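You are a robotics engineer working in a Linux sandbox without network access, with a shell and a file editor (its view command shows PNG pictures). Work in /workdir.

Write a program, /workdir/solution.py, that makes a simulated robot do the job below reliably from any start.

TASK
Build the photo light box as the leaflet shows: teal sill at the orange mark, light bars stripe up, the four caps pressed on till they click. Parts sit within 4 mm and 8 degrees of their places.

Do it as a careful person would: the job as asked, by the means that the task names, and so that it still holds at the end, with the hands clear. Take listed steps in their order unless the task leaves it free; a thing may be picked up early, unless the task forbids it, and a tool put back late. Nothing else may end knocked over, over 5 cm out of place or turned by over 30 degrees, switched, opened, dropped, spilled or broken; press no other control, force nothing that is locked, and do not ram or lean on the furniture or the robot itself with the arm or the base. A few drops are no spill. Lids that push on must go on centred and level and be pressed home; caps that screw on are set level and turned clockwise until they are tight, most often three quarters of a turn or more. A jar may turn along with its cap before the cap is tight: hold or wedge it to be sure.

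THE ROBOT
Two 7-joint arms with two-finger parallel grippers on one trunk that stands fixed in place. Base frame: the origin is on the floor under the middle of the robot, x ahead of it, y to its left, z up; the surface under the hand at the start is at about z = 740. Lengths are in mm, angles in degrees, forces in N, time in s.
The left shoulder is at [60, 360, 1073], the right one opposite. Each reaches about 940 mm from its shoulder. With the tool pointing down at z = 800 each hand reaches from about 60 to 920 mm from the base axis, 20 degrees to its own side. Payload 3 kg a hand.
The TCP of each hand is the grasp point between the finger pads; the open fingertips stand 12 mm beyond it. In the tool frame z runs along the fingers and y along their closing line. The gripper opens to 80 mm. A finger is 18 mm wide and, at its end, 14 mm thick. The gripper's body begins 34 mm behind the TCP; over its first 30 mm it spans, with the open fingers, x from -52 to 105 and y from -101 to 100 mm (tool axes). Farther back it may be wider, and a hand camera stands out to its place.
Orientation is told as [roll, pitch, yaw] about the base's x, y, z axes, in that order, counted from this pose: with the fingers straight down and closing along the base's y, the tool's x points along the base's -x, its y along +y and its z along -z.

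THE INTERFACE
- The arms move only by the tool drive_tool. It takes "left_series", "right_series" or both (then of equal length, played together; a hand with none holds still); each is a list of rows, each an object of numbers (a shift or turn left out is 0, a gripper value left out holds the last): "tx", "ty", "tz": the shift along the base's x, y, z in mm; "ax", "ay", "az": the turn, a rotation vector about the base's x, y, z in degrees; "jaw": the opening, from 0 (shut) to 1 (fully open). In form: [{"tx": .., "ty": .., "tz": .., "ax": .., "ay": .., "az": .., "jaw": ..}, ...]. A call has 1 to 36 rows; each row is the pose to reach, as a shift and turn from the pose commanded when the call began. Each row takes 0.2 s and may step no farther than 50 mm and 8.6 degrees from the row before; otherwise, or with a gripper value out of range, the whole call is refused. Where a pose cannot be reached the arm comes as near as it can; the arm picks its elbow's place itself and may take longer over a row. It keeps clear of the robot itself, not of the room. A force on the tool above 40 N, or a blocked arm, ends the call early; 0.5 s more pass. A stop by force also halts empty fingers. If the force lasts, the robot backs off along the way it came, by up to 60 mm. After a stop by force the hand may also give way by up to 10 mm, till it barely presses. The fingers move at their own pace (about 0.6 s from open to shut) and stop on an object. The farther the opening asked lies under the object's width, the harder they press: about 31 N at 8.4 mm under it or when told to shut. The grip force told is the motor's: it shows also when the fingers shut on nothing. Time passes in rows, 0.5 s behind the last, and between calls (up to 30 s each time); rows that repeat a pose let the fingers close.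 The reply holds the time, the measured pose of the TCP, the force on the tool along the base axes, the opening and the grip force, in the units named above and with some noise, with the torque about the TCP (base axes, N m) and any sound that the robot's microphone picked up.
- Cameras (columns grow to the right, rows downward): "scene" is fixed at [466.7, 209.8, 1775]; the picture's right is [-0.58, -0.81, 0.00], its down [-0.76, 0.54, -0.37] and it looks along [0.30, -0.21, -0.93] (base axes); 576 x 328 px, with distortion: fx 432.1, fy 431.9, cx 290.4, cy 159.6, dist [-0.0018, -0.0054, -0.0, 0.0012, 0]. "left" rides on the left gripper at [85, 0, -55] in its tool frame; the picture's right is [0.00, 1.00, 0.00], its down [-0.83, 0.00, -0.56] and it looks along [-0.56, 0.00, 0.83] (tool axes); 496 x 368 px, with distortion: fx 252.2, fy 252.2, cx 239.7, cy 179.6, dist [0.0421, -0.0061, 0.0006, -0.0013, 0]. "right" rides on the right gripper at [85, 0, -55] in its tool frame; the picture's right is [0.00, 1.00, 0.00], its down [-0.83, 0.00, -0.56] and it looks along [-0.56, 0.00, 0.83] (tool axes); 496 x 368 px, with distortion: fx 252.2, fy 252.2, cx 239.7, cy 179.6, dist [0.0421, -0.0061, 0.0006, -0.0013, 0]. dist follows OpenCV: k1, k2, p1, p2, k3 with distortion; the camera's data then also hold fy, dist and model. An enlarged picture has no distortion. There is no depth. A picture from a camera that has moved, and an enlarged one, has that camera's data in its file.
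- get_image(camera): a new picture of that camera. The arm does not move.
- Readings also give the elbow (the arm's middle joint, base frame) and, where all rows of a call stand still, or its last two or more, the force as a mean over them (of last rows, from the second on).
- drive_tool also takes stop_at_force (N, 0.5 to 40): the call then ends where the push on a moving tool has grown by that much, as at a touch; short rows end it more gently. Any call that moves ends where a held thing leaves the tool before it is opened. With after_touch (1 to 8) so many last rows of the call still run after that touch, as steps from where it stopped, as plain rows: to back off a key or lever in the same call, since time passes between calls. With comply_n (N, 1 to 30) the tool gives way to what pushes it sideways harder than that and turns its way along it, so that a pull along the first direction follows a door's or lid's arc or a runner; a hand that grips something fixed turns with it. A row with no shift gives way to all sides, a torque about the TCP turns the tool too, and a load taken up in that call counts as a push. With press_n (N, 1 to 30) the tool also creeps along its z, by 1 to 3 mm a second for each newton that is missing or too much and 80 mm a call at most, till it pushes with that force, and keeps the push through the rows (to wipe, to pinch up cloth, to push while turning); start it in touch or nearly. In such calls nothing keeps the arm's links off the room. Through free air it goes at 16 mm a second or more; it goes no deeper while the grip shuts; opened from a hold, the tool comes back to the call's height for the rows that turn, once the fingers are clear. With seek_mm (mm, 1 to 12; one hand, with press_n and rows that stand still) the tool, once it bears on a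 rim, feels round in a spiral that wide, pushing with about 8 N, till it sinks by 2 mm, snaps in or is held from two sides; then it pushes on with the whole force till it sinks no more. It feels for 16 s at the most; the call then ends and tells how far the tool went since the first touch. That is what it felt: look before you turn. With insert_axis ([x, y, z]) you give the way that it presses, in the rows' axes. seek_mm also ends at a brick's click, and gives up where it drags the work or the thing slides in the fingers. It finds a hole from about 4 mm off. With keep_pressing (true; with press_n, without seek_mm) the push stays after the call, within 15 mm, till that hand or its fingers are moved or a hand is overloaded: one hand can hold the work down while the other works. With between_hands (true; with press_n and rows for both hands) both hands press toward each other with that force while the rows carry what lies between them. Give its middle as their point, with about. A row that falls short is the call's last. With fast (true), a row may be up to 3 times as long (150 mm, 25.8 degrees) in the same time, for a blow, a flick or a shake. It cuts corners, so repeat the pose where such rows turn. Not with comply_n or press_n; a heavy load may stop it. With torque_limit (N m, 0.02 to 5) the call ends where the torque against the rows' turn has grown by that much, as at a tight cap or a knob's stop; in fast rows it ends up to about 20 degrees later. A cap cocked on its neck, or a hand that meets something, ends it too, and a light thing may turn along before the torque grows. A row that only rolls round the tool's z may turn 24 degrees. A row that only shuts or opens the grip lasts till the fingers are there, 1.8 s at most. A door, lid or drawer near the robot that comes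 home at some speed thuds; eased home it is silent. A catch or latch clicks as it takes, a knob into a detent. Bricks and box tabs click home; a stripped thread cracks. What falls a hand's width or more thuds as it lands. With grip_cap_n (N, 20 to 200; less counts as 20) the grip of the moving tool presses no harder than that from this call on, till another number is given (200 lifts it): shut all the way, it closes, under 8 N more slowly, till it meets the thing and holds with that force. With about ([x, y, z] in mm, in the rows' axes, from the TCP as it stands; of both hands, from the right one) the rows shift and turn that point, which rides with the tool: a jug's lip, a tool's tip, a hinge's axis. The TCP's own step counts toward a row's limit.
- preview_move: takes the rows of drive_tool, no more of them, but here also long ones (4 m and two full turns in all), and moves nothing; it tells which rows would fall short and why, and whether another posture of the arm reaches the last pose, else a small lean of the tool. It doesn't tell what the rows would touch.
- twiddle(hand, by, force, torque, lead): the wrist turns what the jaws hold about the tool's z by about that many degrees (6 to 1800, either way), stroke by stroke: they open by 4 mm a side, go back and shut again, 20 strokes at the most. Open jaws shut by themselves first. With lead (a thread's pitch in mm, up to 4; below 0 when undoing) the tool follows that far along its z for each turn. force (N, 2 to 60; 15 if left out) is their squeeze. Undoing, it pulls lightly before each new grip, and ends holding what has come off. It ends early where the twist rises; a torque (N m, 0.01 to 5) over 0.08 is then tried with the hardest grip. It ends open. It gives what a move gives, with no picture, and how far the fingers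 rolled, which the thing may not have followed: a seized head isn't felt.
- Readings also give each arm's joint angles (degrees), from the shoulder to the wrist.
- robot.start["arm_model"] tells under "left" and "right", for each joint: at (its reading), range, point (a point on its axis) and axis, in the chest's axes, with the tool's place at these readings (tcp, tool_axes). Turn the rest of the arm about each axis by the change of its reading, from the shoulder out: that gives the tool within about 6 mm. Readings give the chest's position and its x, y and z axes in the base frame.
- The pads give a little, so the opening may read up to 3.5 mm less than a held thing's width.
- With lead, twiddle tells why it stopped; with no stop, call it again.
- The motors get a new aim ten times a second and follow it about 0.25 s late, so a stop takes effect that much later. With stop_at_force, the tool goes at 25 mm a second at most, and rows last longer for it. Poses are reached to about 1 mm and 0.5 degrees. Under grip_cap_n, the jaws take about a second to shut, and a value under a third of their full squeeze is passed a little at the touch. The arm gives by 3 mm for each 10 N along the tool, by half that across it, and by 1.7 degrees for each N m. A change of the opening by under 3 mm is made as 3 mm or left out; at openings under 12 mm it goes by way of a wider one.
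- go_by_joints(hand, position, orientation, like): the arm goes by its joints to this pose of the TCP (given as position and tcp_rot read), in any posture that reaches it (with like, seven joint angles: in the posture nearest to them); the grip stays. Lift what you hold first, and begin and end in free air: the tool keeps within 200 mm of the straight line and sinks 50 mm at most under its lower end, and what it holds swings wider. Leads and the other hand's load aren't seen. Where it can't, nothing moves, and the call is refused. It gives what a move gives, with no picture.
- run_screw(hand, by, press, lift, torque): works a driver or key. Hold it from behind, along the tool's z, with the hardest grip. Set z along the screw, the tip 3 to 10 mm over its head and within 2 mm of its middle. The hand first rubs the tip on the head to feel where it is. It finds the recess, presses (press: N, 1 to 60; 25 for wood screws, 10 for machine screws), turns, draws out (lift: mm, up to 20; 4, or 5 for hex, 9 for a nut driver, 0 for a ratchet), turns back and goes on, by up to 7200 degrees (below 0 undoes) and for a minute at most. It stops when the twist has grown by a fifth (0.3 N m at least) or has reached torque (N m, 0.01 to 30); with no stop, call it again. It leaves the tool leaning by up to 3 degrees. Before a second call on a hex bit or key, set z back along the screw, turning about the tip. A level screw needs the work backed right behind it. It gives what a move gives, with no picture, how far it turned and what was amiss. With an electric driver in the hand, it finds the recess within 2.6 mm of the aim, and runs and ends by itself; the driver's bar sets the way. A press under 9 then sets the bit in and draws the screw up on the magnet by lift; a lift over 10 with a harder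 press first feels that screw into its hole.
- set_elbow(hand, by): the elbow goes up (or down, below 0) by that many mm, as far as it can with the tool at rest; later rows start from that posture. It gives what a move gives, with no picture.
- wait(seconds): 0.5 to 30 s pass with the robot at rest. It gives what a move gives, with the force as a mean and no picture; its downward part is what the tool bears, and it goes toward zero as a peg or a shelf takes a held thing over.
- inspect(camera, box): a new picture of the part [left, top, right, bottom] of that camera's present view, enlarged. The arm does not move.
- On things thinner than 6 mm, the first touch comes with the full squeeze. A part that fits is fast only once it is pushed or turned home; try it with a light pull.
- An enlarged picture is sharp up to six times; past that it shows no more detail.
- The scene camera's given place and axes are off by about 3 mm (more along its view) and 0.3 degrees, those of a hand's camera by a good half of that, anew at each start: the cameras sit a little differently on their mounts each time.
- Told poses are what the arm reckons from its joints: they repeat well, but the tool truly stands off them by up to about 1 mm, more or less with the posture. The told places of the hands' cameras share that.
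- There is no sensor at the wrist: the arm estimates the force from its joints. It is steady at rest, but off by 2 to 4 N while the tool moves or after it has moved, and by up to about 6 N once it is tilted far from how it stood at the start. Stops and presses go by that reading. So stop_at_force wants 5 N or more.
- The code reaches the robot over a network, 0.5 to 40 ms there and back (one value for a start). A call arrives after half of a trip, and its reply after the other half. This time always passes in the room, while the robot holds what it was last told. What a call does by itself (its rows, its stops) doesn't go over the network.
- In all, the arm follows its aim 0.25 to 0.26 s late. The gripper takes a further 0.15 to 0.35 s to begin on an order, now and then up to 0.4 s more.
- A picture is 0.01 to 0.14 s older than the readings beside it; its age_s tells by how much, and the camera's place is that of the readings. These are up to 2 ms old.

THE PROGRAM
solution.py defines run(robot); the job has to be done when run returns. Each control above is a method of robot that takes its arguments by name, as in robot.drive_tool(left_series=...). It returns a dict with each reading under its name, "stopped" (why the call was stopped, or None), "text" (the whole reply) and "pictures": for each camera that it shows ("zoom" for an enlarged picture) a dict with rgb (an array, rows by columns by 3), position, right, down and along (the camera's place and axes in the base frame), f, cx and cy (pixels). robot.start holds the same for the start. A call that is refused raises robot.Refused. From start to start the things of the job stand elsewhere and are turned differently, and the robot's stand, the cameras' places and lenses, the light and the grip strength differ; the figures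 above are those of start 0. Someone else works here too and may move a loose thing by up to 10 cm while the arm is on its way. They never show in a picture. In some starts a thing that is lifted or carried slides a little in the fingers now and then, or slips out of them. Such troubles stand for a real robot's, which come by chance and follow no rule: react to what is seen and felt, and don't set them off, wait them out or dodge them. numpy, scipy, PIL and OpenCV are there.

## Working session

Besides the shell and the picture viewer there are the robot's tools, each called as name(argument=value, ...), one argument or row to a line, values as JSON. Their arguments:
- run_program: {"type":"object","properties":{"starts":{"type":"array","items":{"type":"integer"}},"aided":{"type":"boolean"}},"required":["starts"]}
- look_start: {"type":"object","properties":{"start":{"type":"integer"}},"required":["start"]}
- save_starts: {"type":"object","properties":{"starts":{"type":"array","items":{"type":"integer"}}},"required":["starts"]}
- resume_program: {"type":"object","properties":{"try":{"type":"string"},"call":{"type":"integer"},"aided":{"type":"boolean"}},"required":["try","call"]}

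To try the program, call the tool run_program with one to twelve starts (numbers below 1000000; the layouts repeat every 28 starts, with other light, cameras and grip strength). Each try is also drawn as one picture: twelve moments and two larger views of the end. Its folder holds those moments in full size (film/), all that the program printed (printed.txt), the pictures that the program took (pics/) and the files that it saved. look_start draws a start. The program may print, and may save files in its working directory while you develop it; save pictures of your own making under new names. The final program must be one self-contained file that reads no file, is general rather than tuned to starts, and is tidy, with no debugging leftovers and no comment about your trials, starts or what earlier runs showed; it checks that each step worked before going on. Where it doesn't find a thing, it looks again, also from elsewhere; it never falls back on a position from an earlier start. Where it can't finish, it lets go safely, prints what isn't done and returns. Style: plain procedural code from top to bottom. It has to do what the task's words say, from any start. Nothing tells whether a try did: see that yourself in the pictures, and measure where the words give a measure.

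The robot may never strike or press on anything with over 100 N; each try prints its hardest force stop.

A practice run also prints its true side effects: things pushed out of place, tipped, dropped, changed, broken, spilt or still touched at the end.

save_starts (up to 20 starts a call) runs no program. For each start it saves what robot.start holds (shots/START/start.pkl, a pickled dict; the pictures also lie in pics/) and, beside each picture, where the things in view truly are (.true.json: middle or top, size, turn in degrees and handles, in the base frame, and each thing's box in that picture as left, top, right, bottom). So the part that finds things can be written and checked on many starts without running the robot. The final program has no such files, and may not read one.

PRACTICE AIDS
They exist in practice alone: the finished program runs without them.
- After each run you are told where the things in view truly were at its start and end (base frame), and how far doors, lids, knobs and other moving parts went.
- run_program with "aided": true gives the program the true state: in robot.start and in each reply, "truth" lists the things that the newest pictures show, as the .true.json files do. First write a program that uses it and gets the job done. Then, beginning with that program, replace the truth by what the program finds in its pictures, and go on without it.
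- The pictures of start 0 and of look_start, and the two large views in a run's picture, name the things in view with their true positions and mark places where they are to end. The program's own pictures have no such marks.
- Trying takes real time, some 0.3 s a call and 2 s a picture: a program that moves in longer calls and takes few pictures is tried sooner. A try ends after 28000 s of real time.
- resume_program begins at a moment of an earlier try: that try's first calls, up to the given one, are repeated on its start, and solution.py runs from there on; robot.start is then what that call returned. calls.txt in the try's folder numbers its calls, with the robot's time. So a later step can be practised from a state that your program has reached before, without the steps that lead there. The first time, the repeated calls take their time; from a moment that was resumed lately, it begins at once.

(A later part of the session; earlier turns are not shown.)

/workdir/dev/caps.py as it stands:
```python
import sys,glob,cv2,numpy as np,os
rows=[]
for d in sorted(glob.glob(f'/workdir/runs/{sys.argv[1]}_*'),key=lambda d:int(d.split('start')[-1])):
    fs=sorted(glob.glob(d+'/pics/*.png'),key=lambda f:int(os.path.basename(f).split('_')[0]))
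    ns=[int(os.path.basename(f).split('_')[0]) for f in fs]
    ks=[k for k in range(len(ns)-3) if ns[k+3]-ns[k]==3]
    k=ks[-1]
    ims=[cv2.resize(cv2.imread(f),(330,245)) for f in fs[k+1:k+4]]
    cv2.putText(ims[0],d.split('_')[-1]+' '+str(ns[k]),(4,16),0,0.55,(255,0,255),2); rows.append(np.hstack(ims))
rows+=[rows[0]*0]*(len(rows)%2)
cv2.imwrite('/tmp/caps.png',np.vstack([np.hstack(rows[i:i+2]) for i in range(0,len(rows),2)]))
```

View /tmp/caps.png

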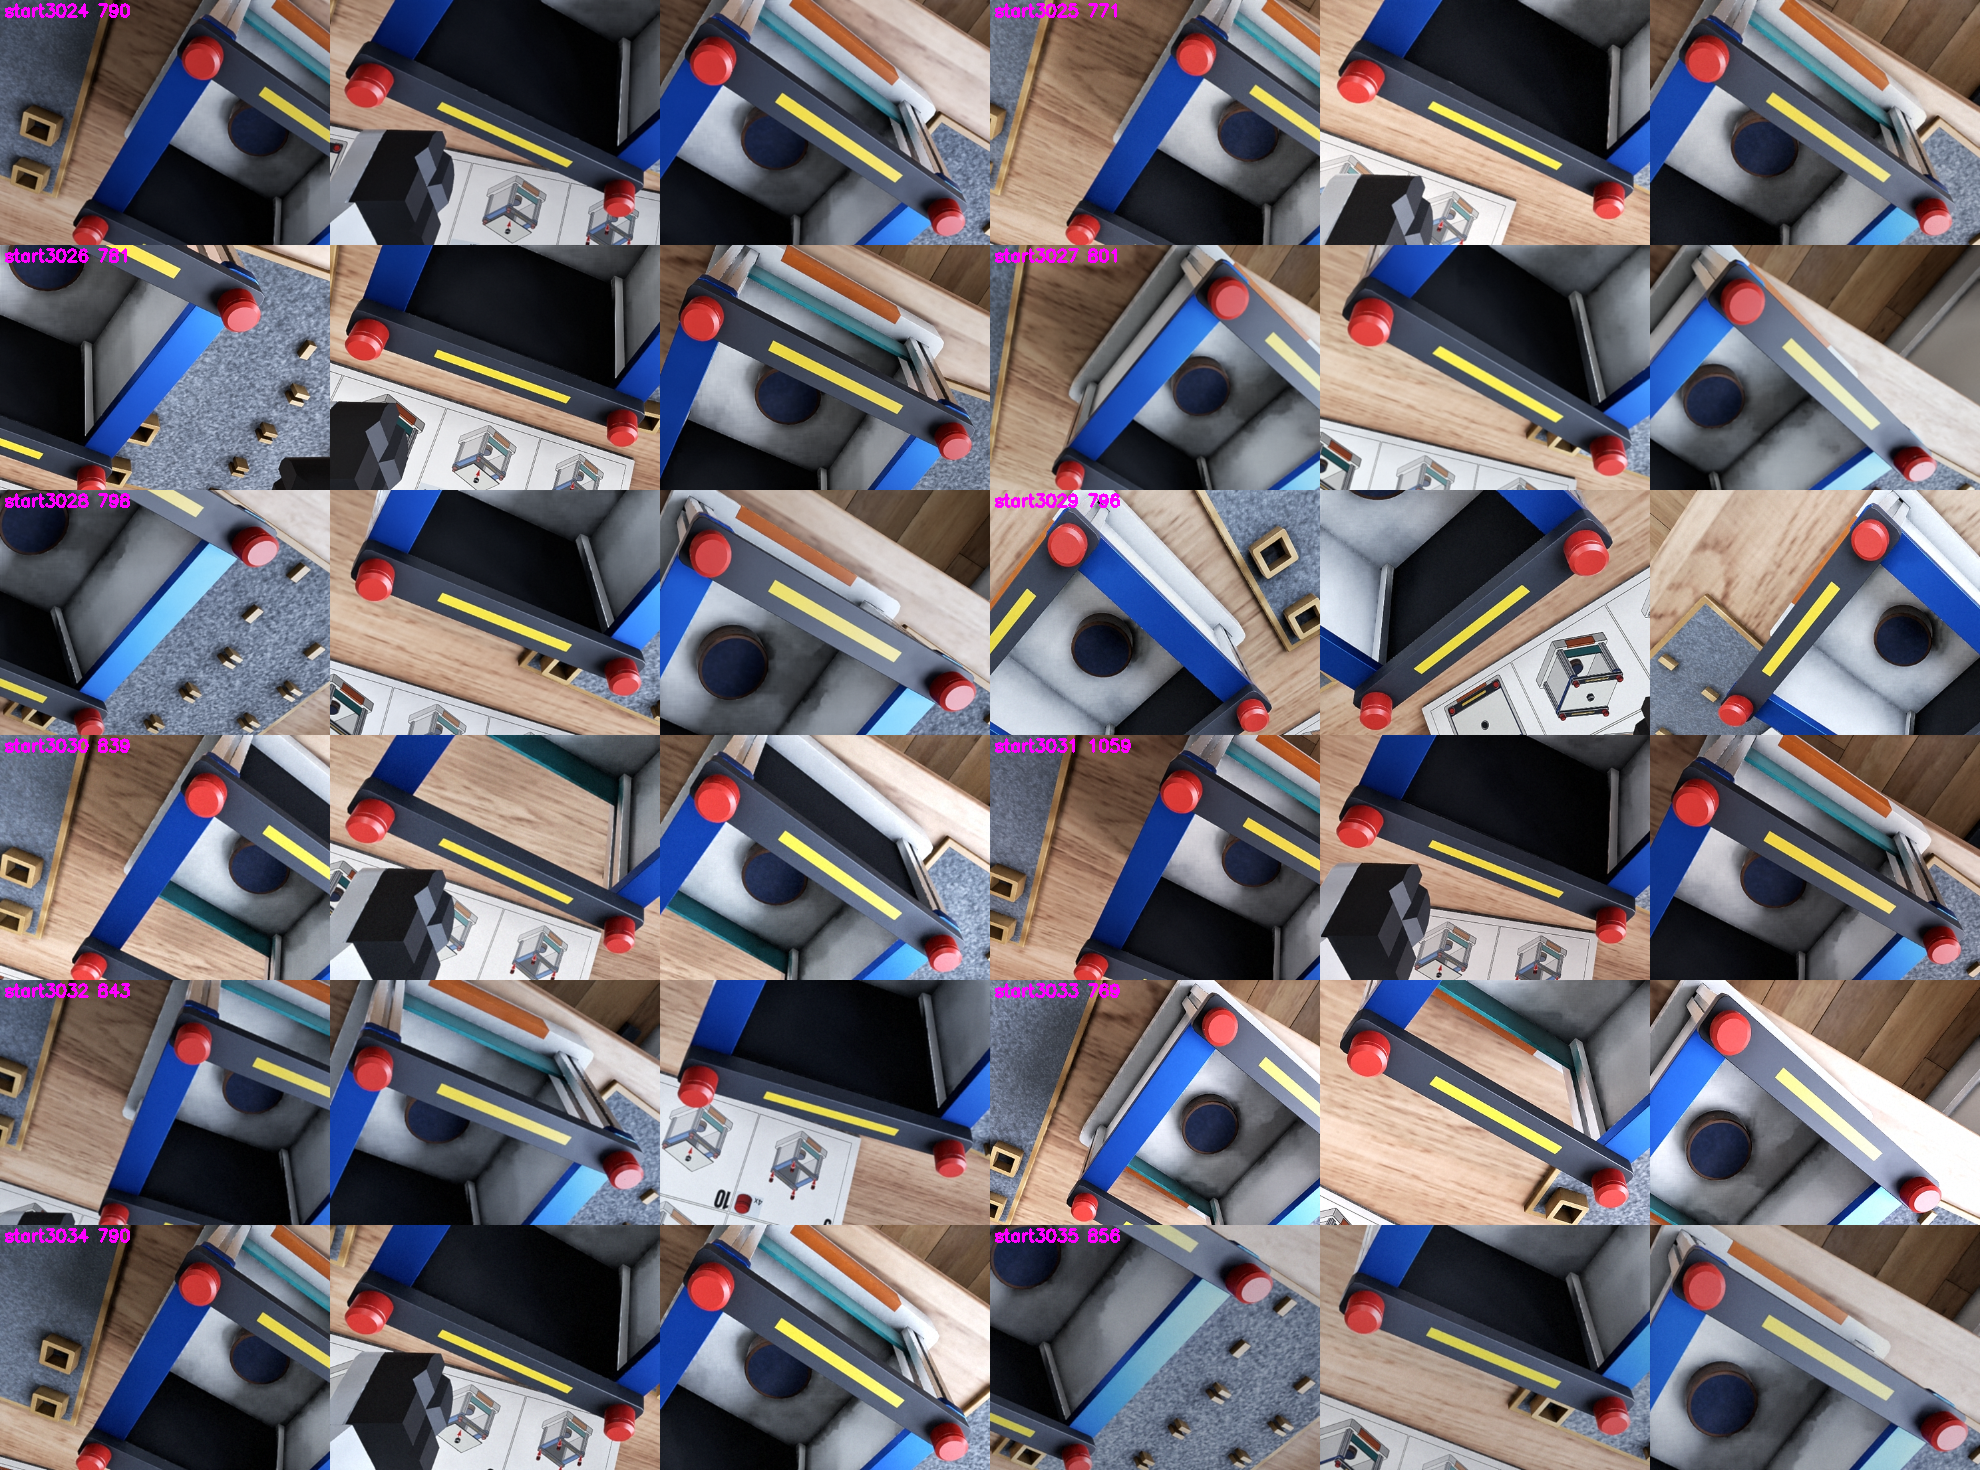

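run_program(
  starts=[3036,3037,3038,3039,3040,3041,3042,3043],
)

```text
start 3036: the program ran to its end; ended at 907 s after 757 calls; force stops 0; side effects: none; picture: runs/083_start3036/film.png
truly, at the start (base frame, mm): light box base middle [749.0, 10.0, 762.0], turned -87.0 degrees; show plinth middle [650.0, 228.0, 759.0], turned 52.0 degrees; grooved post middle [840.0, 195.0, 827.0], turned -99.0 degrees; grooved post middle [842.0, -159.0, 827.0], turned -86.0 degrees; grooved post middle [771.0, 206.0, 827.0], turned -99.0 degrees; grooved post middle [772.0, -164.0, 827.0], turned -86.0 degrees; backdrop panel middle [868.0, 360.0, 800.0], turned -99.0 degrees; diffuser panel middle [813.0, 368.0, 800.0], turned -99.0 degrees; diffuser panel middle [759.0, 377.0, 800.0], turned -99.0 degrees; front sill middle [707.0, 385.0, 762.0], turned -99.0 degrees; side rail middle [657.0, 371.0, 760.0], turned -99.0 degrees; light bar middle [641.0, -284.0, 761.0], turned -86.0 degrees; side rail middle [605.0, 379.0, 760.0], turned -99.0 degrees; light bar middle [589.0, -288.0, 761.0], turned -86.0 degrees; diffuser roof middle [809.0, -319.0, 761.0], turned -86.0 degrees; corner cap middle [792.0, -200.0, 755.0], turned 19.0 degrees
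truly, at the end (base frame, mm): light box base middle [651.0, 2.0, 762.0], turned -83.0 degrees; show plinth middle [652.0, 2.0, 783.0], turned 46.0 degrees; grooved post middle [586.0, -81.0, 825.0], turned -173.0 degrees; grooved post middle [568.0, 67.0, 826.0], turned -83.0 degrees; grooved post middle [735.0, -64.0, 825.0], turned -83.0 degrees; backdrop panel middle [726.0, 11.0, 824.0], turned 97.0 degrees; diffuser panel middle [642.0, 77.0, 824.0], turned -173.0 degrees; diffuser panel middle [661.0, -72.0, 824.0], turned -173.0 degrees; front sill middle [577.0, -8.0, 786.0], turned 97.0 degrees; side rail middle [642.0, 77.0, 882.0], turned -173.0 degrees; light bar middle [576.0, -7.0, 891.0], turned -83.0 degrees; side rail middle [659.0, -73.0, 882.0], turned -173.0 degrees; light bar middle [725.0, 11.0, 891.0], turned -83.0 degrees; diffuser roof middle [651.0, 2.0, 894.0], turned -83.0 degrees; corner cap middle [568.0, 67.0, 903.0], turned -16.0 degrees; corner cap middle [735.0, -64.0, 903.0], turned -74.0 degrees
The light box is built.

start 3037: the program ran to its end; ended at 1297 s after 988 calls; force stops 0; side effects: none; picture: runs/083_start3037/film.png
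truly, at the start (base frame, mm): light box base middle [689.0, -88.0, 762.0], turned -97.0 degrees; show plinth middle [719.0, 117.0, 759.0], turned -158.0 degrees; grooved post middle [849.0, 67.0, 827.0], turned -90.0 degrees; grooved post middle [832.0, -264.0, 827.0], turned -88.0 degrees; grooved post middle [779.0, 67.0, 827.0], turned -90.0 degrees; grooved post middle [762.0, -267.0, 827.0], turned -88.0 degrees; backdrop panel middle [851.0, 234.0, 800.0], turned -90.0 degrees; diffuser panel middle [796.0, 234.0, 800.0], turned -90.0 degrees; diffuser panel middle [741.0, 235.0, 800.0], turned -90.0 degrees; front sill middle [689.0, 235.0, 762.0], turned -90.0 degrees; side rail middle [641.0, 214.0, 760.0], turned -90.0 degrees; light bar middle [628.0, -384.0, 761.0], turned -88.0 degrees; side rail middle [589.0, 214.0, 760.0], turned -90.0 degrees; light bar middle [576.0, -386.0, 761.0], turned -88.0 degrees; diffuser roof middle [795.0, -423.0, 761.0], turned -88.0 degrees; corner cap middle [714.0, -277.0, 755.0], turned -159.0 degrees
truly, at the end (base frame, mm): light box base middle [640.0, -80.0, 762.0], turned -100.0 degrees; show plinth middle [641.0, -80.0, 783.0], turned -113.0 degrees; grooved post middle [553.0, -141.0, 825.0], turned -100.0 degrees; grooved post middle [701.0, -167.0, 826.0], turned -100.0 degrees; grooved post middle [580.0, 7.0, 825.0], turned -100.0 degrees; grooved post middle [727.0, -19.0, 826.0], turned -10.0 degrees; backdrop panel middle [714.0, -93.0, 824.0], turned -100.0 degrees; diffuser panel middle [627.0, -154.0, 824.0], turned -10.0 degrees; diffuser panel middle [654.0, -7.0, 824.0], turned -10.0 degrees; front sill middle [567.0, -67.0, 786.0], turned -100.0 degrees; side rail middle [626.0, -154.0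, 882.0], turned -10.0 degrees; light bar middle [714.0, -93.0, 891.0], turned 80.0 degrees; side rail middle [654.0, -6.0, 882.0], turned -10.0 degrees; light bar middle [567.0, -67.0, 891.0], turned -100.0 degrees; diffuser roof middle [641.0, -79.0, 894.0], turned -100.0 degrees; corner cap middle [553.0, -141.0, 903.0], turned -160.0 degrees
Trying again: the bar slipped out of the fingers.
Trying again: the bar slipped out of the fingers.
The light box is built.

start 3038: the program ran to its end; ended at 923 s after 782 calls; force stops 0; side effects: none; picture: runs/083_start3038/film.png
truly, at the start (base frame, mm): light box base middle [717.0, -42.0, 762.0], turned -82.0 degrees; show plinth middle [678.0, 171.0, 759.0], turned 21.0 degrees; grooved post middle [842.0, 144.0, 827.0], turned -97.0 degrees; grooved post middle [834.0, -207.0, 827.0], turned -85.0 degrees; grooved post middle [773.0, 153.0, 827.0], turned -97.0 degrees; grooved post middle [764.0, -212.0, 827.0], turned -85.0 degrees; backdrop panel middle [865.0, 310.0, 800.0], turned -97.0 degrees; diffuser panel middle [810.0, 317.0, 800.0], turned -97.0 degrees; diffuser panel middle [756.0, 323.0, 800.0], turned -97.0 degrees; front sill middle [704.0, 330.0, 762.0], turned -97.0 degrees; side rail middle [654.0, 315.0, 760.0], turned -97.0 degrees; light bar middle [636.0, -336.0, 761.0], turned -85.0 degrees; side rail middle [602.0, 321.0, 760.0], turned -97.0 degrees; light bar middle [584.0, -340.0, 761.0], turned -85.0 degrees; diffuser roof middle [804.0, -367.0, 761.0], turned -85.0 degrees; corner cap middle [675.0, -222.0, 755.0], turned -91.0 degrees
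truly, at the end (base frame, mm): light box base middle [648.0, -7.0, 762.0], turned -79.0 degrees; show plinth middle [648.0, -7.0, 783.0], turned -6.0 degrees; grooved post middle [561.0, 53.0, 826.0], turned -79.0 degrees; grooved post middle [589.0, -95.0, 825.0], turned -79.0 degrees; grooved post middle [736.0, -67.0, 825.0], turned -79.0 degrees; backdrop panel middle [723.0, 7.0, 824.0], turned 101.0 degrees; diffuser panel middle [635.0, 67.0, 824.0], turned -169.0 degrees; diffuser panel middle [662.0, -80.0, 824.0], turned -169.0 degrees; front sill middle [575.0, -22.0, 786.0], turned 101.0 degrees; side rail middle [634.0, 66.0, 882.0], turned -169.0 degrees; light bar middle [574.0, -21.0, 891.0], turned 101.0 degrees; side rail middle [663.0, -81.0, 882.0], turned -169.0 degrees; light bar middle [722.0, 7.0, 891.0], turned 101.0 degrees; diffuser roof middle [649.0, -6.0, 894.0], turned -79.0 degrees; corner cap middle [589.0, -95.0, 903.0], turned -72.0 degrees; corner cap middle [561.0, 53.0, 903.0], turned 151.0 degrees
The light box is built.

start 3039: the program ran to its end; ended at 1038 s after 862 calls; force stops 0; side effects: none; picture: runs/083_start3039/film.png
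truly, at the start (base frame, mm): light box base middle [714.0, -84.0, 762.0], turned -83.0 degrees; show plinth middle [725.0, 87.0, 759.0], turned 84.0 degrees; grooved post middle [850.0, 76.0, 827.0], turned -95.0 degrees; grooved post middle [855.0, -248.0, 827.0], turned -90.0 degrees; grooved post middle [781.0, 83.0, 827.0], turned -95.0 degrees; grooved post middle [785.0, -248.0, 827.0], turned -90.0 degrees; backdrop panel middle [868.0, 242.0, 800.0], turned -95.0 degrees; diffuser panel middle [813.0, 247.0, 800.0], turned -95.0 degrees; diffuser panel middle [759.0, 252.0, 800.0], turned -95.0 degrees; front sill middle [707.0, 257.0, 762.0], turned -95.0 degrees; side rail middle [657.0, 241.0, 760.0], turned -95.0 degrees; light bar middle [647.0, -360.0, 761.0], turned -90.0 degrees; side rail middle [605.0, 246.0, 760.0], turned -95.0 degrees; light bar middle [595.0, -360.0, 761.0], turned -90.0 degrees; diffuser roof middle [812.0, -405.0, 761.0], turned -90.0 degrees; corner cap middle [729.0, -292.0, 755.0], turned -57.0 degrees
truly, at the end (base frame, mm): light box base middle [656.0, -67.0, 762.0], turned -81.0 degrees; show plinth middle [656.0, -67.0, 783.0], turned 76.0 degrees; grooved post middle [570.0, -5.0, 825.0], turned -81.0 degrees; grooved post middle [594.0, -153.0, 825.0], turned -81.0 degrees; grooved post middle [742.0, -130.0, 825.0], turned -81.0 degrees; backdrop panel middle [730.0, -56.0, 824.0], turned -81.0 degrees; diffuser panel middle [668.0, -141.0, 824.0], turned 9.0 degrees; diffuser panel middle [644.0, 7.0, 824.0], turned 9.0 degrees; front sill middle [581.0, -79.0, 786.0], turned -81.0 degrees; side rail middle [644.0, 7.0, 882.0], turned 9.0 degrees; light bar middle [582.0, -79.0, 891.0], turned 99.0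 degrees; side rail middle [667.0, -141.0, 882.0], turned 9.0 degrees; light bar middle [729.0, -56.0, 891.0], turned 99.0 degrees; diffuser roof middle [656.0, -66.0, 894.0], turned -81.0 degrees; corner cap middle [742.0, -130.0, 903.0], turned -33.0 degrees; corner cap middle [594.0, -153.0, 903.0], turned -36.0 degrees
Trying again: the diffuser slipped out of the fingers.
The light box is built.

start 3040: the program ran to its end; ended at 1256 s after 940 calls; force stops 0; side effects: none; picture: runs/083_start3040/film.png
truly, at the start (base frame, mm): light box base middle [744.0, -142.0, 762.0], turned -100.0 degrees; show plinth middle [703.0, 56.0, 759.0], turned -97.0 degrees; grooved post middle [850.0, 26.0, 827.0], turned -97.0 degrees; grooved post middle [855.0, -298.0, 827.0], turned -90.0 degrees; grooved post middle [781.0, 35.0, 827.0], turned -97.0 degrees; grooved post middle [785.0, -298.0, 827.0], turned -90.0 degrees; backdrop panel middle [872.0, 192.0, 800.0], turned -97.0 degrees; diffuser panel middle [817.0, 198.0, 800.0], turned -97.0 degrees; diffuser panel middle [763.0, 205.0, 800.0], turned -97.0 degrees; front sill middle [711.0, 211.0, 762.0], turned -97.0 degrees; side rail middle [661.0, 196.0, 760.0], turned -97.0 degrees; light bar middle [647.0, -410.0, 761.0], turned -90.0 degrees; side rail middle [609.0, 202.0, 760.0], turned -97.0 degrees; light bar middle [595.0, -410.0, 761.0], turned -90.0 degrees; diffuser roof middle [812.0, -455.0, 761.0], turned -90.0 degrees; corner cap middle [746.0, -321.0, 755.0], turned -61.0 degrees
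truly, at the end (base frame, mm): light box base middle [649.0, -91.0, 762.0], turned -107.0 degrees; show plinth middle [649.0, -91.0, 783.0], turned -90.0 degrees; grooved post middle [698.0, -185.0, 826.0], turned -107.0 degrees; grooved post middle [599.0, 2.0, 825.0], turned -107.0 degrees; backdrop panel middle [720.0, -113.0, 824.0], turned -107.0 degrees; diffuser panel middle [627.0, -163.0, 824.0], turned -17.0 degrees; side rail middle [627.0, -163.0, 882.0], turned -17.0 degrees; light bar middle [577.0, -70.0, 891.0], turned -107.0 degrees; side rail middle [671.0, -19.0, 882.0], turned -17.0 degrees; light bar middle [720.0, -113.0, 891.0], turned 73.0 degrees; diffuser roof middle [648.0, -92.0, 894.0], turned -107.0 degrees; corner cap middle [742.0, -41.0, 903.0], turned -37.0 degrees; corner cap middle [555.0, -141.0, 903.0], turned -86.0 degrees; corner cap middle [698.0, -185.0, 903.0], turned -124.0 degrees; corner cap middle [599.0, 2.0, 903.0], turned -59.0 degrees; light box parts board middle [730.0, -410.0, 752.0], turned -90.0 degrees
Trying again: the bar slipped out of the fingers.
The light box is built.

start 3041: the program ran to its end; ended at 928 s after 759 calls; force stops 0; side effects: none; picture: runs/083_start3041/film.png
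truly, at the start (base frame, mm): light box base middle [672.0, -95.0, 762.0], turned 99.0 degrees; show plinth middle [568.0, 94.0, 758.0], turned 155.0 degrees; grooved post middle [852.0, 74.0, 827.0], turned -92.0 degrees; grooved post middle [848.0, -265.0, 827.0], turned -87.0 degrees; grooved post middle [782.0, 76.0, 827.0], turned -92.0 degrees; grooved post middle [778.0, -269.0, 827.0], turned -87.0 degrees; backdrop panel middle [860.0, 241.0, 800.0], turned -92.0 degrees; diffuser panel middle [805.0, 242.0, 800.0], turned -92.0 degrees; diffuser panel middle [750.0, 244.0, 800.0], turned -92.0 degrees; front sill middle [698.0, 246.0, 762.0], turned -92.0 degrees; side rail middle [649.0, 226.0, 760.0], turned -92.0 degrees; light bar middle [647.0, -388.0, 761.0], turned -87.0 degrees; side rail middle [597.0, 228.0, 760.0], turned -92.0 degrees; light bar middle [595.0, -391.0, 761.0], turned -87.0 degrees; diffuser roof middle [804.0, -469.0, 758.0], turned -85.0 degrees; corner cap middle [696.0, -285.0, 755.0], turned -87.0 degrees
truly, at the end (base frame, mm): light box base middle [656.0, -76.0, 762.0], turned 100.0 degrees; show plinth middle [656.0, -76.0, 783.0], turned 171.0 degrees; grooved post middle [569.0, -15.0, 826.0], turned -170.0 degrees; grooved post middle [596.0, -163.0, 825.0], turned -170.0 degrees; grooved post middle [744.0, -136.0, 826.0], turned -80.0 degrees; backdrop panel middle [583.0, -90.0, 824.0], turned -80.0 degrees; diffuser panel middle [670.0, -149.0, 824.0], turned 11.0 degrees; diffuser panel middle [643.0, -2.0, 824.0], turned 11.0 degrees; front sill middle [730.0, -62.0, 786.0], turned -80.0 degrees; side rail middle [643.0, -2.0, 882.0], turned 11.0 degrees; light bar middle [582.0, -90.0, 891.0], turned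 100.0 degrees; side rail middle [670.0, -149.0, 882.0], turned -170.0 degrees; light bar middle [730.0, -62.0, 891.0], turned 100.0 degrees; diffuser roof middle [656.0, -75.0, 894.0], turned -79.0 degrees; corner cap middle [596.0, -163.0, 903.0], turned -135.0 degrees; corner cap middle [569.0, -15.0, 903.0], turned -40.0 degrees
The light box is built.

start 3042: the program ran to its end; ended at 904 s after 779 calls; force stops 0; side effects: none; picture: runs/083_start3042/film.png
truly, at the start (base frame, mm): light box base middle [740.0, 8.0, 762.0], turned -87.0 degrees; show plinth middle [748.0, 176.0, 759.0], turned -90.0 degrees; grooved post middle [898.0, 165.0, 827.0], turned -90.0 degrees; grooved post middle [886.0, -158.0, 827.0], turned -85.0 degrees; grooved post middle [828.0, 165.0, 827.0], turned -90.0 degrees; grooved post middle [816.0, -164.0, 827.0], turned -85.0 degrees; backdrop panel middle [899.0, 332.0, 800.0], turned -90.0 degrees; diffuser panel middle [844.0, 332.0, 800.0], turned -90.0 degrees; diffuser panel middle [789.0, 332.0, 800.0], turned -90.0 degrees; front sill middle [737.0, 331.0, 762.0], turned -90.0 degrees; side rail middle [689.0, 310.0, 760.0], turned -90.0 degrees; light bar middle [688.0, -287.0, 761.0], turned -85.0 degrees; side rail middle [637.0, 310.0, 760.0], turned -90.0 degrees; light bar middle [636.0, -291.0, 761.0], turned -85.0 degrees; diffuser roof middle [858.0, -384.0, 758.0], turned 102.0 degrees; corner cap middle [775.0, -177.0, 755.0], turned -101.0 degrees
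truly, at the end (base frame, mm): light box base middle [676.0, 17.0, 762.0], turned -84.0 degrees; show plinth middle [675.0, 16.0, 783.0], turned -47.0 degrees; grooved post middle [593.0, 83.0, 826.0], turned -84.0 degrees; grooved post middle [609.0, -66.0, 825.0], turned -84.0 degrees; grooved post middle [758.0, -50.0, 825.0], turned -84.0 degrees; backdrop panel middle [750.0, 25.0, 824.0], turned -84.0 degrees; diffuser panel middle [668.0, 91.0, 824.0], turned 6.0 degrees; diffuser panel middle [684.0, -58.0, 824.0], turned 6.0 degrees; front sill middle [601.0, 8.0, 786.0], turned -84.0 degrees; side rail middle [668.0, 91.0, 882.0], turned 6.0 degrees; light bar middle [601.0, 8.0, 891.0], turned -84.0 degrees; side rail middle [684.0, -58.0, 882.0], turned 6.0 degrees; light bar middle [750.0, 24.0, 891.0], turned -84.0 degrees; diffuser roof middle [676.0, 16.0, 894.0], turned 97.0 degrees; corner cap middle [593.0, 83.0, 903.0], turned -86.0 degrees; corner cap middle [609.0, -66.0, 903.0], turned 7.0 degrees
The light box is built.

start 3043: the program ran to its end; ended at 896 s after 750 calls; force stops 0; side effects: none; picture: runs/083_start3043/film.png
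truly, at the start (base frame, mm): light box base middle [707.0, -42.0, 762.0], turned -95.0 degrees; show plinth middle [714.0, 172.0, 759.0], turned 91.0 degrees; grooved post middle [855.0, 118.0, 827.0], turned -90.0 degrees; grooved post middle [857.0, -205.0, 827.0], turned -90.0 degrees; grooved post middle [785.0, 118.0, 827.0], turned -90.0 degrees; grooved post middle [787.0, -205.0, 827.0], turned -90.0 degrees; backdrop panel middle [857.0, 285.0, 800.0], turned -90.0 degrees; diffuser panel middle [802.0, 285.0, 800.0], turned -90.0 degrees; diffuser panel middle [747.0, 285.0, 800.0], turned -90.0 degrees; front sill middle [695.0, 285.0, 762.0], turned -90.0 degrees; side rail middle [647.0, 264.0, 760.0], turned -90.0 degrees; light bar middle [649.0, -317.0, 761.0], turned -90.0 degrees; side rail middle [595.0, 264.0, 760.0], turned -90.0 degrees; light bar middle [597.0, -317.0, 761.0], turned -90.0 degrees; diffuser roof middle [818.0, -433.0, 758.0], turned -75.0 degrees; corner cap middle [749.0, -234.0, 755.0], turned 60.0 degrees
truly, at the end (base frame, mm): light box base middle [663.0, -27.0, 762.0], turned -98.0 degrees; show plinth middle [662.0, -26.0, 783.0], turned 145.0 degrees; grooved post middle [579.0, -91.0, 826.0], turned -98.0 degrees; grooved post middle [598.0, 58.0, 826.0], turned -7.0 degrees; grooved post middle [747.0, 38.0, 826.0], turned -98.0 degrees; grooved post middle [727.0, -111.0, 826.0], turned -98.0 degrees; backdrop panel middle [737.0, -36.0, 824.0], turned -98.0 degrees; diffuser panel middle [654.0, -101.0, 824.0], turned -8.0 degrees; diffuser panel middle [673.0, 48.0, 824.0], turned -7.0 degrees; front sill middle [589.0, -17.0, 786.0], turned -97.0 degrees; side rail middle [653.0, -101.0, 882.0],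 turned -8.0 degrees; light bar middle [588.0, -17.0, 891.0], turned -97.0 degrees; side rail middle [672.0, 48.0, 882.0], turned -8.0 degrees; light bar middle [737.0, -37.0, 891.0], turned -97.0 degrees; diffuser roof middle [662.0, -27.0, 894.0], turned -98.0 degrees; corner cap middle [579.0, -91.0, 903.0], turned 72.0 degrees
The light box is built.
```

run_program(
  starts=[3044,3045,3046,3047,3048,3049,3050,3051],
)

```text
start 3044: the program ran to its end; ended at 907 s after 783 calls; force stops 0; side effects: none; picture: runs/084_start3044/film.png
truly, at the start (base frame, mm): light box base middle [666.0, -46.0, 762.0], turned 6.0 degrees; show plinth middle [699.0, 139.0, 759.0], turned -90.0 degrees; grooved post middle [849.0, 127.0, 827.0], turned -90.0 degrees; grooved post middle [855.0, -198.0, 827.0], turned -90.0 degrees; grooved post middle [779.0, 127.0, 827.0], turned -90.0 degrees; grooved post middle [785.0, -198.0, 827.0], turned -90.0 degrees; backdrop panel middle [852.0, 294.0, 800.0], turned -90.0 degrees; diffuser panel middle [797.0, 294.0, 800.0], turned -90.0 degrees; diffuser panel middle [742.0, 294.0, 800.0], turned -90.0 degrees; front sill middle [690.0, 294.0, 762.0], turned -90.0 degrees; side rail middle [642.0, 274.0, 760.0], turned -90.0 degrees; light bar middle [647.0, -310.0, 761.0], turned -90.0 degrees; side rail middle [590.0, 274.0, 760.0], turned -90.0 degrees; light bar middle [595.0, -310.0, 761.0], turned -90.0 degrees; diffuser roof middle [818.0, -402.0, 758.0], turned -85.0 degrees; corner cap middle [702.0, -210.0, 755.0], turned -90.0 degrees
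truly, at the end (base frame, mm): light box base middle [656.0, -23.0, 762.0], turned 6.0 degrees; show plinth middle [657.0, -23.0, 783.0], turned -74.0 degrees; grooved post middle [574.0, 44.0, 826.0], turned -84.0 degrees; grooved post middle [589.0, -105.0, 826.0], turned -84.0 degrees; grooved post middle [724.0, 59.0, 826.0], turned -85.0 degrees; grooved post middle [738.0, -90.0, 825.0], turned -84.0 degrees; backdrop panel middle [650.0, 52.0, 824.0], turned 5.0 degrees; diffuser panel middle [582.0, -31.0, 824.0], turned -84.0 degrees; diffuser panel middle [731.0, -15.0, 824.0], turned -84.0 degrees; front sill middle [664.0, -98.0, 786.0], turned 5.0 degrees; side rail middle [582.0, -31.0, 882.0], turned -84.0 degrees; light bar middle [649.0, 51.0, 891.0], turned -175.0 degrees; side rail middle [732.0, -16.0, 882.0], turned -84.0 degrees; light bar middle [664.0, -98.0, 891.0], turned -175.0 degrees; diffuser roof middle [658.0, -23.0, 894.0], turned 6.0 degrees; corner cap middle [574.0, 44.0, 903.0], turned -111.0 degrees
The light box is built.

start 3045: the program ran to its end; ended at 955 s after 787 calls; force stops 0; side effects: none; picture: runs/084_start3045/film.png
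truly, at the start (base frame, mm): light box base middle [720.0, -133.0, 762.0], turned 1.0 degrees; show plinth middle [724.0, 30.0, 759.0], turned -126.0 degrees; grooved post middle [855.0, 34.0, 827.0], turned -87.0 degrees; grooved post middle [855.0, -298.0, 827.0], turned -90.0 degrees; grooved post middle [785.0, 30.0, 827.0], turned -87.0 degrees; grooved post middle [785.0, -298.0, 827.0], turned -90.0 degrees; backdrop panel middle [848.0, 201.0, 800.0], turned -87.0 degrees; diffuser panel middle [793.0, 198.0, 800.0], turned -87.0 degrees; diffuser panel middle [738.0, 195.0, 800.0], turned -87.0 degrees; front sill middle [686.0, 192.0, 762.0], turned -87.0 degrees; side rail middle [639.0, 168.0, 760.0], turned -87.0 degrees; light bar middle [647.0, -410.0, 761.0], turned -90.0 degrees; side rail middle [587.0, 165.0, 760.0], turned -87.0 degrees; light bar middle [595.0, -410.0, 761.0], turned -90.0 degrees; diffuser roof middle [812.0, -455.0, 761.0], turned -90.0 degrees; corner cap middle [702.0, -310.0, 755.0], turned -90.0 degrees
truly, at the end (base frame, mm): light box base middle [640.0, -120.0, 762.0], turned 7.0 degrees; show plinth middle [640.0, -120.0, 783.0], turned -95.0 degrees; grooved post middle [556.0, -55.0, 825.0], turned -173.0 degrees; grooved post middle [705.0, -36.0, 825.0], turned -83.0 degrees; grooved post middle [724.0, -185.0, 825.0], turned -83.0 degrees; backdrop panel middle [631.0, -45.0, 824.0], turned 7.0 degrees; diffuser panel middle [714.0, -111.0, 824.0], turned -83.0 degrees; diffuser panel middle [565.0, -130.0, 824.0], turned -83.0 degrees; front sill middle [649.0, -195.0, 786.0], turned -173.0 degrees; side rail middle [566.0, -130.0, 882.0], turned -83.0 degrees; light bar middle [630.0, -46.0, 891.0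], turned 7.0 degrees; side rail middle [714.0, -110.0, 882.0], turned -82.0 degrees; light bar middle [649.0, -195.0, 891.0], turned 7.0 degrees; diffuser roof middle [640.0, -121.0, 894.0], turned 8.0 degrees; corner cap middle [575.0, -204.0, 903.0], turned -41.0 degrees; corner cap middle [556.0, -55.0, 903.0], turned 162.0 degrees
The light box is built.

start 3046: the program ran to its end; ended at 882 s after 745 calls; force stops 0; side effects: none; picture: runs/084_start3046/film.png
truly, at the start (base frame, mm): light box base middle [727.0, 16.0, 762.0], turned -91.0 degrees; show plinth middle [692.0, 219.0, 759.0], turned -95.0 degrees; grooved post middle [840.0, 194.0, 827.0], turned -95.0 degrees; grooved post middle [853.0, -152.0, 827.0], turned -87.0 degrees; grooved post middle [770.0, 200.0, 827.0], turned -95.0 degrees; grooved post middle [783.0, -156.0, 827.0], turned -87.0 degrees; backdrop panel middle [857.0, 360.0, 800.0], turned -95.0 degrees; diffuser panel middle [802.0, 365.0, 800.0], turned -95.0 degrees; diffuser panel middle [747.0, 369.0, 800.0], turned -95.0 degrees; front sill middle [695.0, 374.0, 762.0], turned -95.0 degrees; side rail middle [646.0, 357.0, 760.0], turned -95.0 degrees; light bar middle [651.0, -275.0, 761.0], turned -87.0 degrees; side rail middle [594.0, 362.0, 760.0], turned -95.0 degrees; light bar middle [599.0, -278.0, 761.0], turned -87.0 degrees; diffuser roof middle [818.0, -311.0, 761.0], turned -87.0 degrees; corner cap middle [700.0, -172.0, 755.0], turned -87.0 degrees
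truly, at the end (base frame, mm): light box base middle [652.0, 3.0, 762.0], turned -86.0 degrees; show plinth middle [652.0, 3.0, 783.0], turned -133.0 degrees; grooved post middle [583.0, -77.0, 826.0], turned -86.0 degrees; grooved post middle [573.0, 73.0, 826.0], turned -86.0 degrees; grooved post middle [732.0, -67.0, 826.0], turned -86.0 degrees; backdrop panel middle [728.0, 8.0, 824.0], turned 94.0 degrees; diffuser panel middle [648.0, 79.0, 824.0], turned -176.0 degrees; diffuser panel middle [658.0, -71.0, 824.0], turned -176.0 degrees; front sill middle [578.0, -2.0, 786.0], turned 94.0 degrees; side rail middle [647.0, 78.0, 882.0], turned -176.0 degrees; light bar middle [577.0, -2.0, 891.0], turned -86.0 degrees; side rail middle [657.0, -72.0, 882.0], turned -176.0 degrees; light bar middle [727.0, 8.0, 891.0], turned -86.0 degrees; diffuser roof middle [653.0, 4.0, 894.0], turned -86.0 degrees; corner cap middle [583.0, -77.0, 903.0], turned -123.0 degrees; corner cap middle [573.0, 73.0, 903.0], turned 79.0 degrees
The light box is built.

start 3047: the program ran to its end; ended at 916 s after 763 calls; force stops 0; side effects: none; picture: runs/084_start3047/film.png
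truly, at the start (base frame, mm): light box base middle [747.0, -143.0, 762.0], turned 82.0 degrees; show plinth middle [678.0, 55.0, 759.0], turned -56.0 degrees; grooved post middle [849.0, 30.0, 827.0], turned -98.0 degrees; grooved post middle [855.0, -298.0, 827.0], turned -90.0 degrees; grooved post middle [779.0, 40.0, 827.0], turned -98.0 degrees; grooved post middle [785.0, -298.0, 827.0], turned -90.0 degrees; backdrop panel middle [874.0, 195.0, 800.0], turned -98.0 degrees; diffuser panel middle [820.0, 203.0, 800.0], turned -98.0 degrees; diffuser panel middle [765.0, 210.0, 800.0], turned -98.0 degrees; front sill middle [714.0, 218.0, 762.0], turned -98.0 degrees; side rail middle [663.0, 204.0, 760.0], turned -98.0 degrees; light bar middle [647.0, -410.0, 761.0], turned -90.0 degrees; side rail middle [612.0, 211.0, 760.0], turned -98.0 degrees; light bar middle [595.0, -410.0, 761.0], turned -90.0 degrees; diffuser roof middle [812.0, -455.0, 761.0], turned -90.0 degrees; corner cap middle [702.0, -336.0, 755.0], turned -39.0 degrees
truly, at the end (base frame, mm): light box base middle [642.0, -86.0, 762.0], turned 83.0 degrees; show plinth middle [642.0, -86.0, 783.0], turned -83.0 degrees; grooved post middle [577.0, -3.0, 825.0], turned -97.0 degrees; grooved post middle [559.0, -152.0, 825.0], turned -97.0 degrees; grooved post middle [708.0, -169.0, 825.0], turned -97.0 degrees; backdrop panel middle [569.0, -78.0, 824.0], turned -97.0 degrees; diffuser panel middle [652.0, -12.0, 824.0], turned -7.0 degrees; diffuser panel middle [634.0, -160.0, 824.0], turned -7.0 degrees; front sill middle [717.0, -95.0, 786.0], turned 83.0 degrees; side rail middle [651.0, -11.0, 882.0], turned -7.0 degrees; light bar middle [568.0, -77.0, 891.0], turned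 83.0 degrees; side rail middle [634.0, -161.0, 882.0], turned -7.0 degrees; light bar middle [717.0, -95.0, 891.0], turned 83.0 degrees; diffuser roof middle [642.0, -86.0, 894.0], turned -97.0 degrees; corner cap middle [577.0, -3.0, 903.0], turned 4.0 degrees; corner cap middle [726.0, -20.0, 903.0], turned -4.0 degrees
The light box is built.

start 3048: the program ran to its end; ended at 885 s after 765 calls; force stops 0; side effects: none; picture: runs/084_start3048/film.png
truly, at the start (base frame, mm): light box base middle [682.0, -36.0, 762.0], turned -91.0 degrees; show plinth middle [620.0, 155.0, 759.0], turned -58.0 degrees; grooved post middle [855.0, 129.0, 827.0], turned -95.0 degrees; grooved post middle [836.0, -200.0, 827.0], turned -87.0 degrees; grooved post middle [785.0, 134.0, 827.0], turned -95.0 degrees; grooved post middle [766.0, -204.0, 827.0], turned -87.0 degrees; backdrop panel middle [870.0, 295.0, 800.0], turned -95.0 degrees; diffuser panel middle [815.0, 299.0, 800.0], turned -95.0 degrees; diffuser panel middle [761.0, 304.0, 800.0], turned -95.0 degrees; front sill middle [709.0, 308.0, 762.0], turned -95.0 degrees; side rail middle [659.0, 291.0, 760.0], turned -95.0 degrees; light bar middle [634.0, -323.0, 761.0], turned -87.0 degrees; side rail middle [607.0, 295.0, 760.0], turned -95.0 degrees; light bar middle [582.0, -325.0, 761.0], turned -87.0 degrees; diffuser roof middle [801.0, -359.0, 761.0], turned -87.0 degrees; corner cap middle [684.0, -220.0, 755.0], turned -87.0 degrees
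truly, at the end (base frame, mm): light box base middle [646.0, -7.0, 762.0], turned -94.0 degrees; show plinth middle [646.0, -6.0, 783.0], turned -77.0 degrees; grooved post middle [566.0, -76.0, 826.0], turned -94.0 degrees; grooved post middle [577.0, 74.0, 825.0], turned -94.0 degrees; grooved post middle [715.0, -87.0, 826.0], turned -94.0 degrees; backdrop panel middle [721.0, -12.0, 824.0], turned -94.0 degrees; diffuser panel middle [641.0, -82.0, 824.0], turned -4.0 degrees; diffuser panel middle [652.0, 69.0, 824.0], turned -4.0 degrees; front sill middle [571.0, -2.0, 786.0], turned -94.0 degrees; side rail middle [640.0, -82.0, 882.0], turned -4.0 degrees; light bar middle [571.0, -1.0, 891.0], turned -94.0 degrees; side rail middle [651.0, 68.0, 882.0], turned -4.0 degrees; light bar middle [720.0, -12.0, 891.0], turned -94.0 degrees; diffuser roof middle [645.0, -6.0, 894.0], turned -94.0 degrees; corner cap middle [726.0, 63.0, 903.0], turned -72.0 degrees; corner cap middle [566.0, -76.0, 903.0], turned 1.0 degrees
The light box is built.

start 3049: the program ran to its end; ended at 930 s after 784 calls; force stops 0; side effects: none; picture: runs/084_start3049/film.png
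truly, at the start (base frame, mm): light box base middle [715.0, -50.0, 762.0], turned 5.0 degrees; show plinth middle [692.0, 160.0, 759.0], turned 46.0 degrees; grooved post middle [840.0, 140.0, 827.0], turned -98.0 degrees; grooved post middle [855.0, -198.0, 827.0], turned -90.0 degrees; grooved post middle [771.0, 150.0, 827.0], turned -98.0 degrees; grooved post middle [785.0, -198.0, 827.0], turned -90.0 degrees; backdrop panel middle [865.0, 305.0, 800.0], turned -98.0 degrees; diffuser panel middle [811.0, 313.0, 800.0], turned -98.0 degrees; diffuser panel middle [757.0, 320.0, 800.0], turned -98.0 degrees; front sill middle [705.0, 327.0, 762.0], turned -98.0 degrees; side rail middle [654.0, 313.0, 760.0], turned -98.0 degrees; light bar middle [647.0, -310.0, 761.0], turned -90.0 degrees; side rail middle [603.0, 320.0, 760.0], turned -98.0 degrees; light bar middle [595.0, -310.0, 761.0], turned -90.0 degrees; diffuser roof middle [812.0, -355.0, 761.0], turned -90.0 degrees; corner cap middle [696.0, -196.0, 755.0], turned 81.0 degrees
truly, at the end (base frame, mm): light box base middle [646.0, -12.0, 762.0], turned 1.0 degrees; show plinth middle [646.0, -12.0, 783.0], turned 11.0 degrees; grooved post middle [570.0, 61.0, 826.0], turned -89.0 degrees; grooved post middle [573.0, -89.0, 826.0], turned -89.0 degrees; grooved post middle [720.0, 64.0, 825.0], turned -89.0 degrees; grooved post middle [723.0, -86.0, 825.0], turned -89.0 degrees; backdrop panel middle [646.0, 62.0, 824.0], turned -179.0 degrees; diffuser panel middle [572.0, -14.0, 824.0], turned 91.0 degrees; diffuser panel middle [722.0, -11.0, 824.0], turned 91.0 degrees; front sill middle [648.0, -87.0, 786.0], turned -179.0 degrees; side rail middle [572.0, -14.0, 882.0], turned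 91.0 degrees; light bar middle [645.0, 62.0, 891.0], turned -179.0 degrees; side rail middle [722.0, -12.0, 882.0], turned 91.0 degrees; light bar middle [647.0, -87.0, 891.0], turned -179.0 degrees; diffuser roof middle [646.0, -14.0, 894.0], turned 1.0 degrees; corner cap middle [570.0, 61.0, 903.0], turned 150.0 degrees
The light box is built.

start 3050: the program ran to its end; ended at 903 s after 752 calls; force stops 0; side effects: none; picture: runs/084_start3050/film.png
truly, at the start (base frame, mm): light box base middle [719.0, -140.0, 762.0], turned 173.0 degrees; show plinth middle [634.0, 33.0, 759.0], turned 118.0 degrees; grooved post middle [874.0, 34.0, 827.0], turned -90.0 degrees; grooved post middle [862.0, -307.0, 827.0], turned -93.0 degrees; grooved post middle [804.0, 34.0, 827.0], turned -90.0 degrees; grooved post middle [792.0, -303.0, 827.0], turned -93.0 degrees; backdrop panel middle [875.0, 202.0, 800.0], turned -90.0 degrees; diffuser panel middle [820.0, 201.0, 800.0], turned -90.0 degrees; diffuser panel middle [765.0, 201.0, 800.0], turned -90.0 degrees; front sill middle [713.0, 200.0, 762.0], turned -90.0 degrees; side rail middle [665.0, 179.0, 760.0], turned -90.0 degrees; light bar middle [648.0, -407.0, 761.0], turned -93.0 degrees; side rail middle [613.0, 179.0, 760.0], turned -90.0 degrees; light bar middle [596.0, -404.0, 761.0], turned -93.0 degrees; diffuser roof middle [814.0, -513.0, 761.0], turned 67.0 degrees; corner cap middle [704.0, -332.0, 755.0], turned -56.0 degrees
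truly, at the end (base frame, mm): light box base middle [666.0, -117.0, 762.0], turned 173.0 degrees; show plinth middle [666.0, -116.0, 783.0], turned 81.0 degrees; grooved post middle [600.0, -33.0, 826.0], turned -97.0 degrees; grooved post middle [749.0, -51.0, 825.0], turned -97.0 degrees; grooved post middle [582.0, -183.0, 826.0], turned -97.0 degrees; grooved post middle [732.0, -200.0, 825.0], turned -97.0 degrees; backdrop panel middle [658.0, -191.0, 824.0], turned -7.0 degrees; diffuser panel middle [741.0, -125.0, 824.0], turned -97.0 degrees; diffuser panel middle [592.0, -109.0, 824.0], turned -97.0 degrees; front sill middle [675.0, -42.0, 786.0], turned -7.0 degrees; side rail middle [592.0, -108.0, 882.0], turned -97.0 degrees; light bar middle [675.0, -41.0, 891.0], turned -7.0 degrees; side rail middle [740.0, -126.0, 882.0], turned -97.0 degrees; light bar middle [657.0, -191.0, 891.0], turned -7.0 degrees; diffuser roof middle [666.0, -116.0, 894.0], turned 173.0 degrees; corner cap middle [582.0, -183.0, 903.0], turned -15.0 degrees
The light box is built.

start 3051: the program ran to its end; ended at 870 s after 726 calls; force stops 0; side effects: none; picture: runs/084_start3051/film.png
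truly, at the start (base frame, mm): light box base middle [750.0, -33.0, 762.0], turned -95.0 degrees; show plinth middle [697.0, 174.0, 759.0], turned -100.0 degrees; grooved post middle [843.0, 135.0, 827.0], turned -100.0 degrees; grooved post middle [855.0, -198.0, 827.0], turned -90.0 degrees; grooved post middle [774.0, 148.0, 827.0], turned -100.0 degrees; grooved post middle [785.0, -198.0, 827.0], turned -90.0 degrees; backdrop panel middle [875.0, 299.0, 800.0], turned -100.0 degrees; diffuser panel middle [821.0, 309.0, 800.0], turned -100.0 degrees; diffuser panel middle [767.0, 319.0, 800.0], turned -100.0 degrees; front sill middle [715.0, 328.0, 762.0], turned -100.0 degrees; side rail middle [664.0, 316.0, 760.0], turned -100.0 degrees; light bar middle [647.0, -310.0, 761.0], turned -90.0 degrees; side rail middle [613.0, 326.0, 760.0], turned -100.0 degrees; light bar middle [595.0, -310.0, 761.0], turned -90.0 degrees; diffuser roof middle [812.0, -355.0, 761.0], turned -90.0 degrees; corner cap middle [662.0, -197.0, 755.0], turned -2.0 degrees
truly, at the end (base frame, mm): light box base middle [650.0, -6.0, 762.0], turned -98.0 degrees; show plinth middle [649.0, -6.0, 783.0], turned -132.0 degrees; grooved post middle [565.0, -69.0, 826.0], turned -98.0 degrees; grooved post middle [586.0, 79.0, 825.0], turned -8.0 degrees; grooved post middle [735.0, 58.0, 825.0], turned -98.0 degrees; grooved post middle [713.0, -91.0, 826.0], turned -98.0 degrees; backdrop panel middle [724.0, -17.0, 824.0], turned 82.0 degrees; diffuser panel middle [640.0, -80.0, 824.0], turned 172.0 degrees; diffuser panel middle [662.0, 69.0, 824.0], turned 172.0 degrees; front sill middle [576.0, 6.0, 786.0], turned 82.0 degrees; side rail middle [639.0, -80.0, 882.0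], turned 172.0 degrees; light bar middle [575.0, 5.0, 891.0], turned -98.0 degrees; side rail middle [661.0, 69.0, 882.0], turned 172.0 degrees; light bar middle [725.0, -17.0, 891.0], turned -98.0 degrees; diffuser roof middle [650.0, -6.0, 894.0], turned -98.0 degrees; corner cap middle [565.0, -69.0, 903.0], turned -6.0 degrees
The light box is built.
```

```bash
cd /workdir; python3 dev/caps.py 083 && cp /tmp/caps.png /tmp/c83.png; python3 dev/caps.py 084 && cp /tmp/caps.png /tmp/c84.png; python3 -c "
import cv2,numpy as np
a=np.vstack([cv2.imread('/tmp/c83.png'),cv2.imread('/tmp/c84.png')]); cv2.imwrite('/tmp/caps2.png',cv2.resize(a,None,fx=0.85,fy=0.85,interpolation=cv2.INTER_AREA))"; cmp solution.py runs/084_start3051/solution.py && echo same; cat runs/08[234]_*/printed.txt | sort | uniq -c; grep -l "slipped" runs/08[234]_*/printed.txt
```

```text
same
     28 The light box is built.
      4 Trying again: the bar slipped out of the fingers.
      1 Trying again: the cap slipped out of the fingers.
      1 Trying again: the diffuser slipped out of the fingers.
      1 Trying again: the plinth is not where it was.
      1 Trying again: the post slipped out of the fingers.
      1 Trying again: the rail slipped out of the fingers.
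      1 Trying again: the roof did not go in.
      1 Trying again: the roof is not where it was.
runs/082_start3031/printed.txt
runs/082_start3035/printed.txt
runs/083_start3037/printed.txt
runs/083_start3039/printed.txt
runs/083_start3040/printed.txt
```

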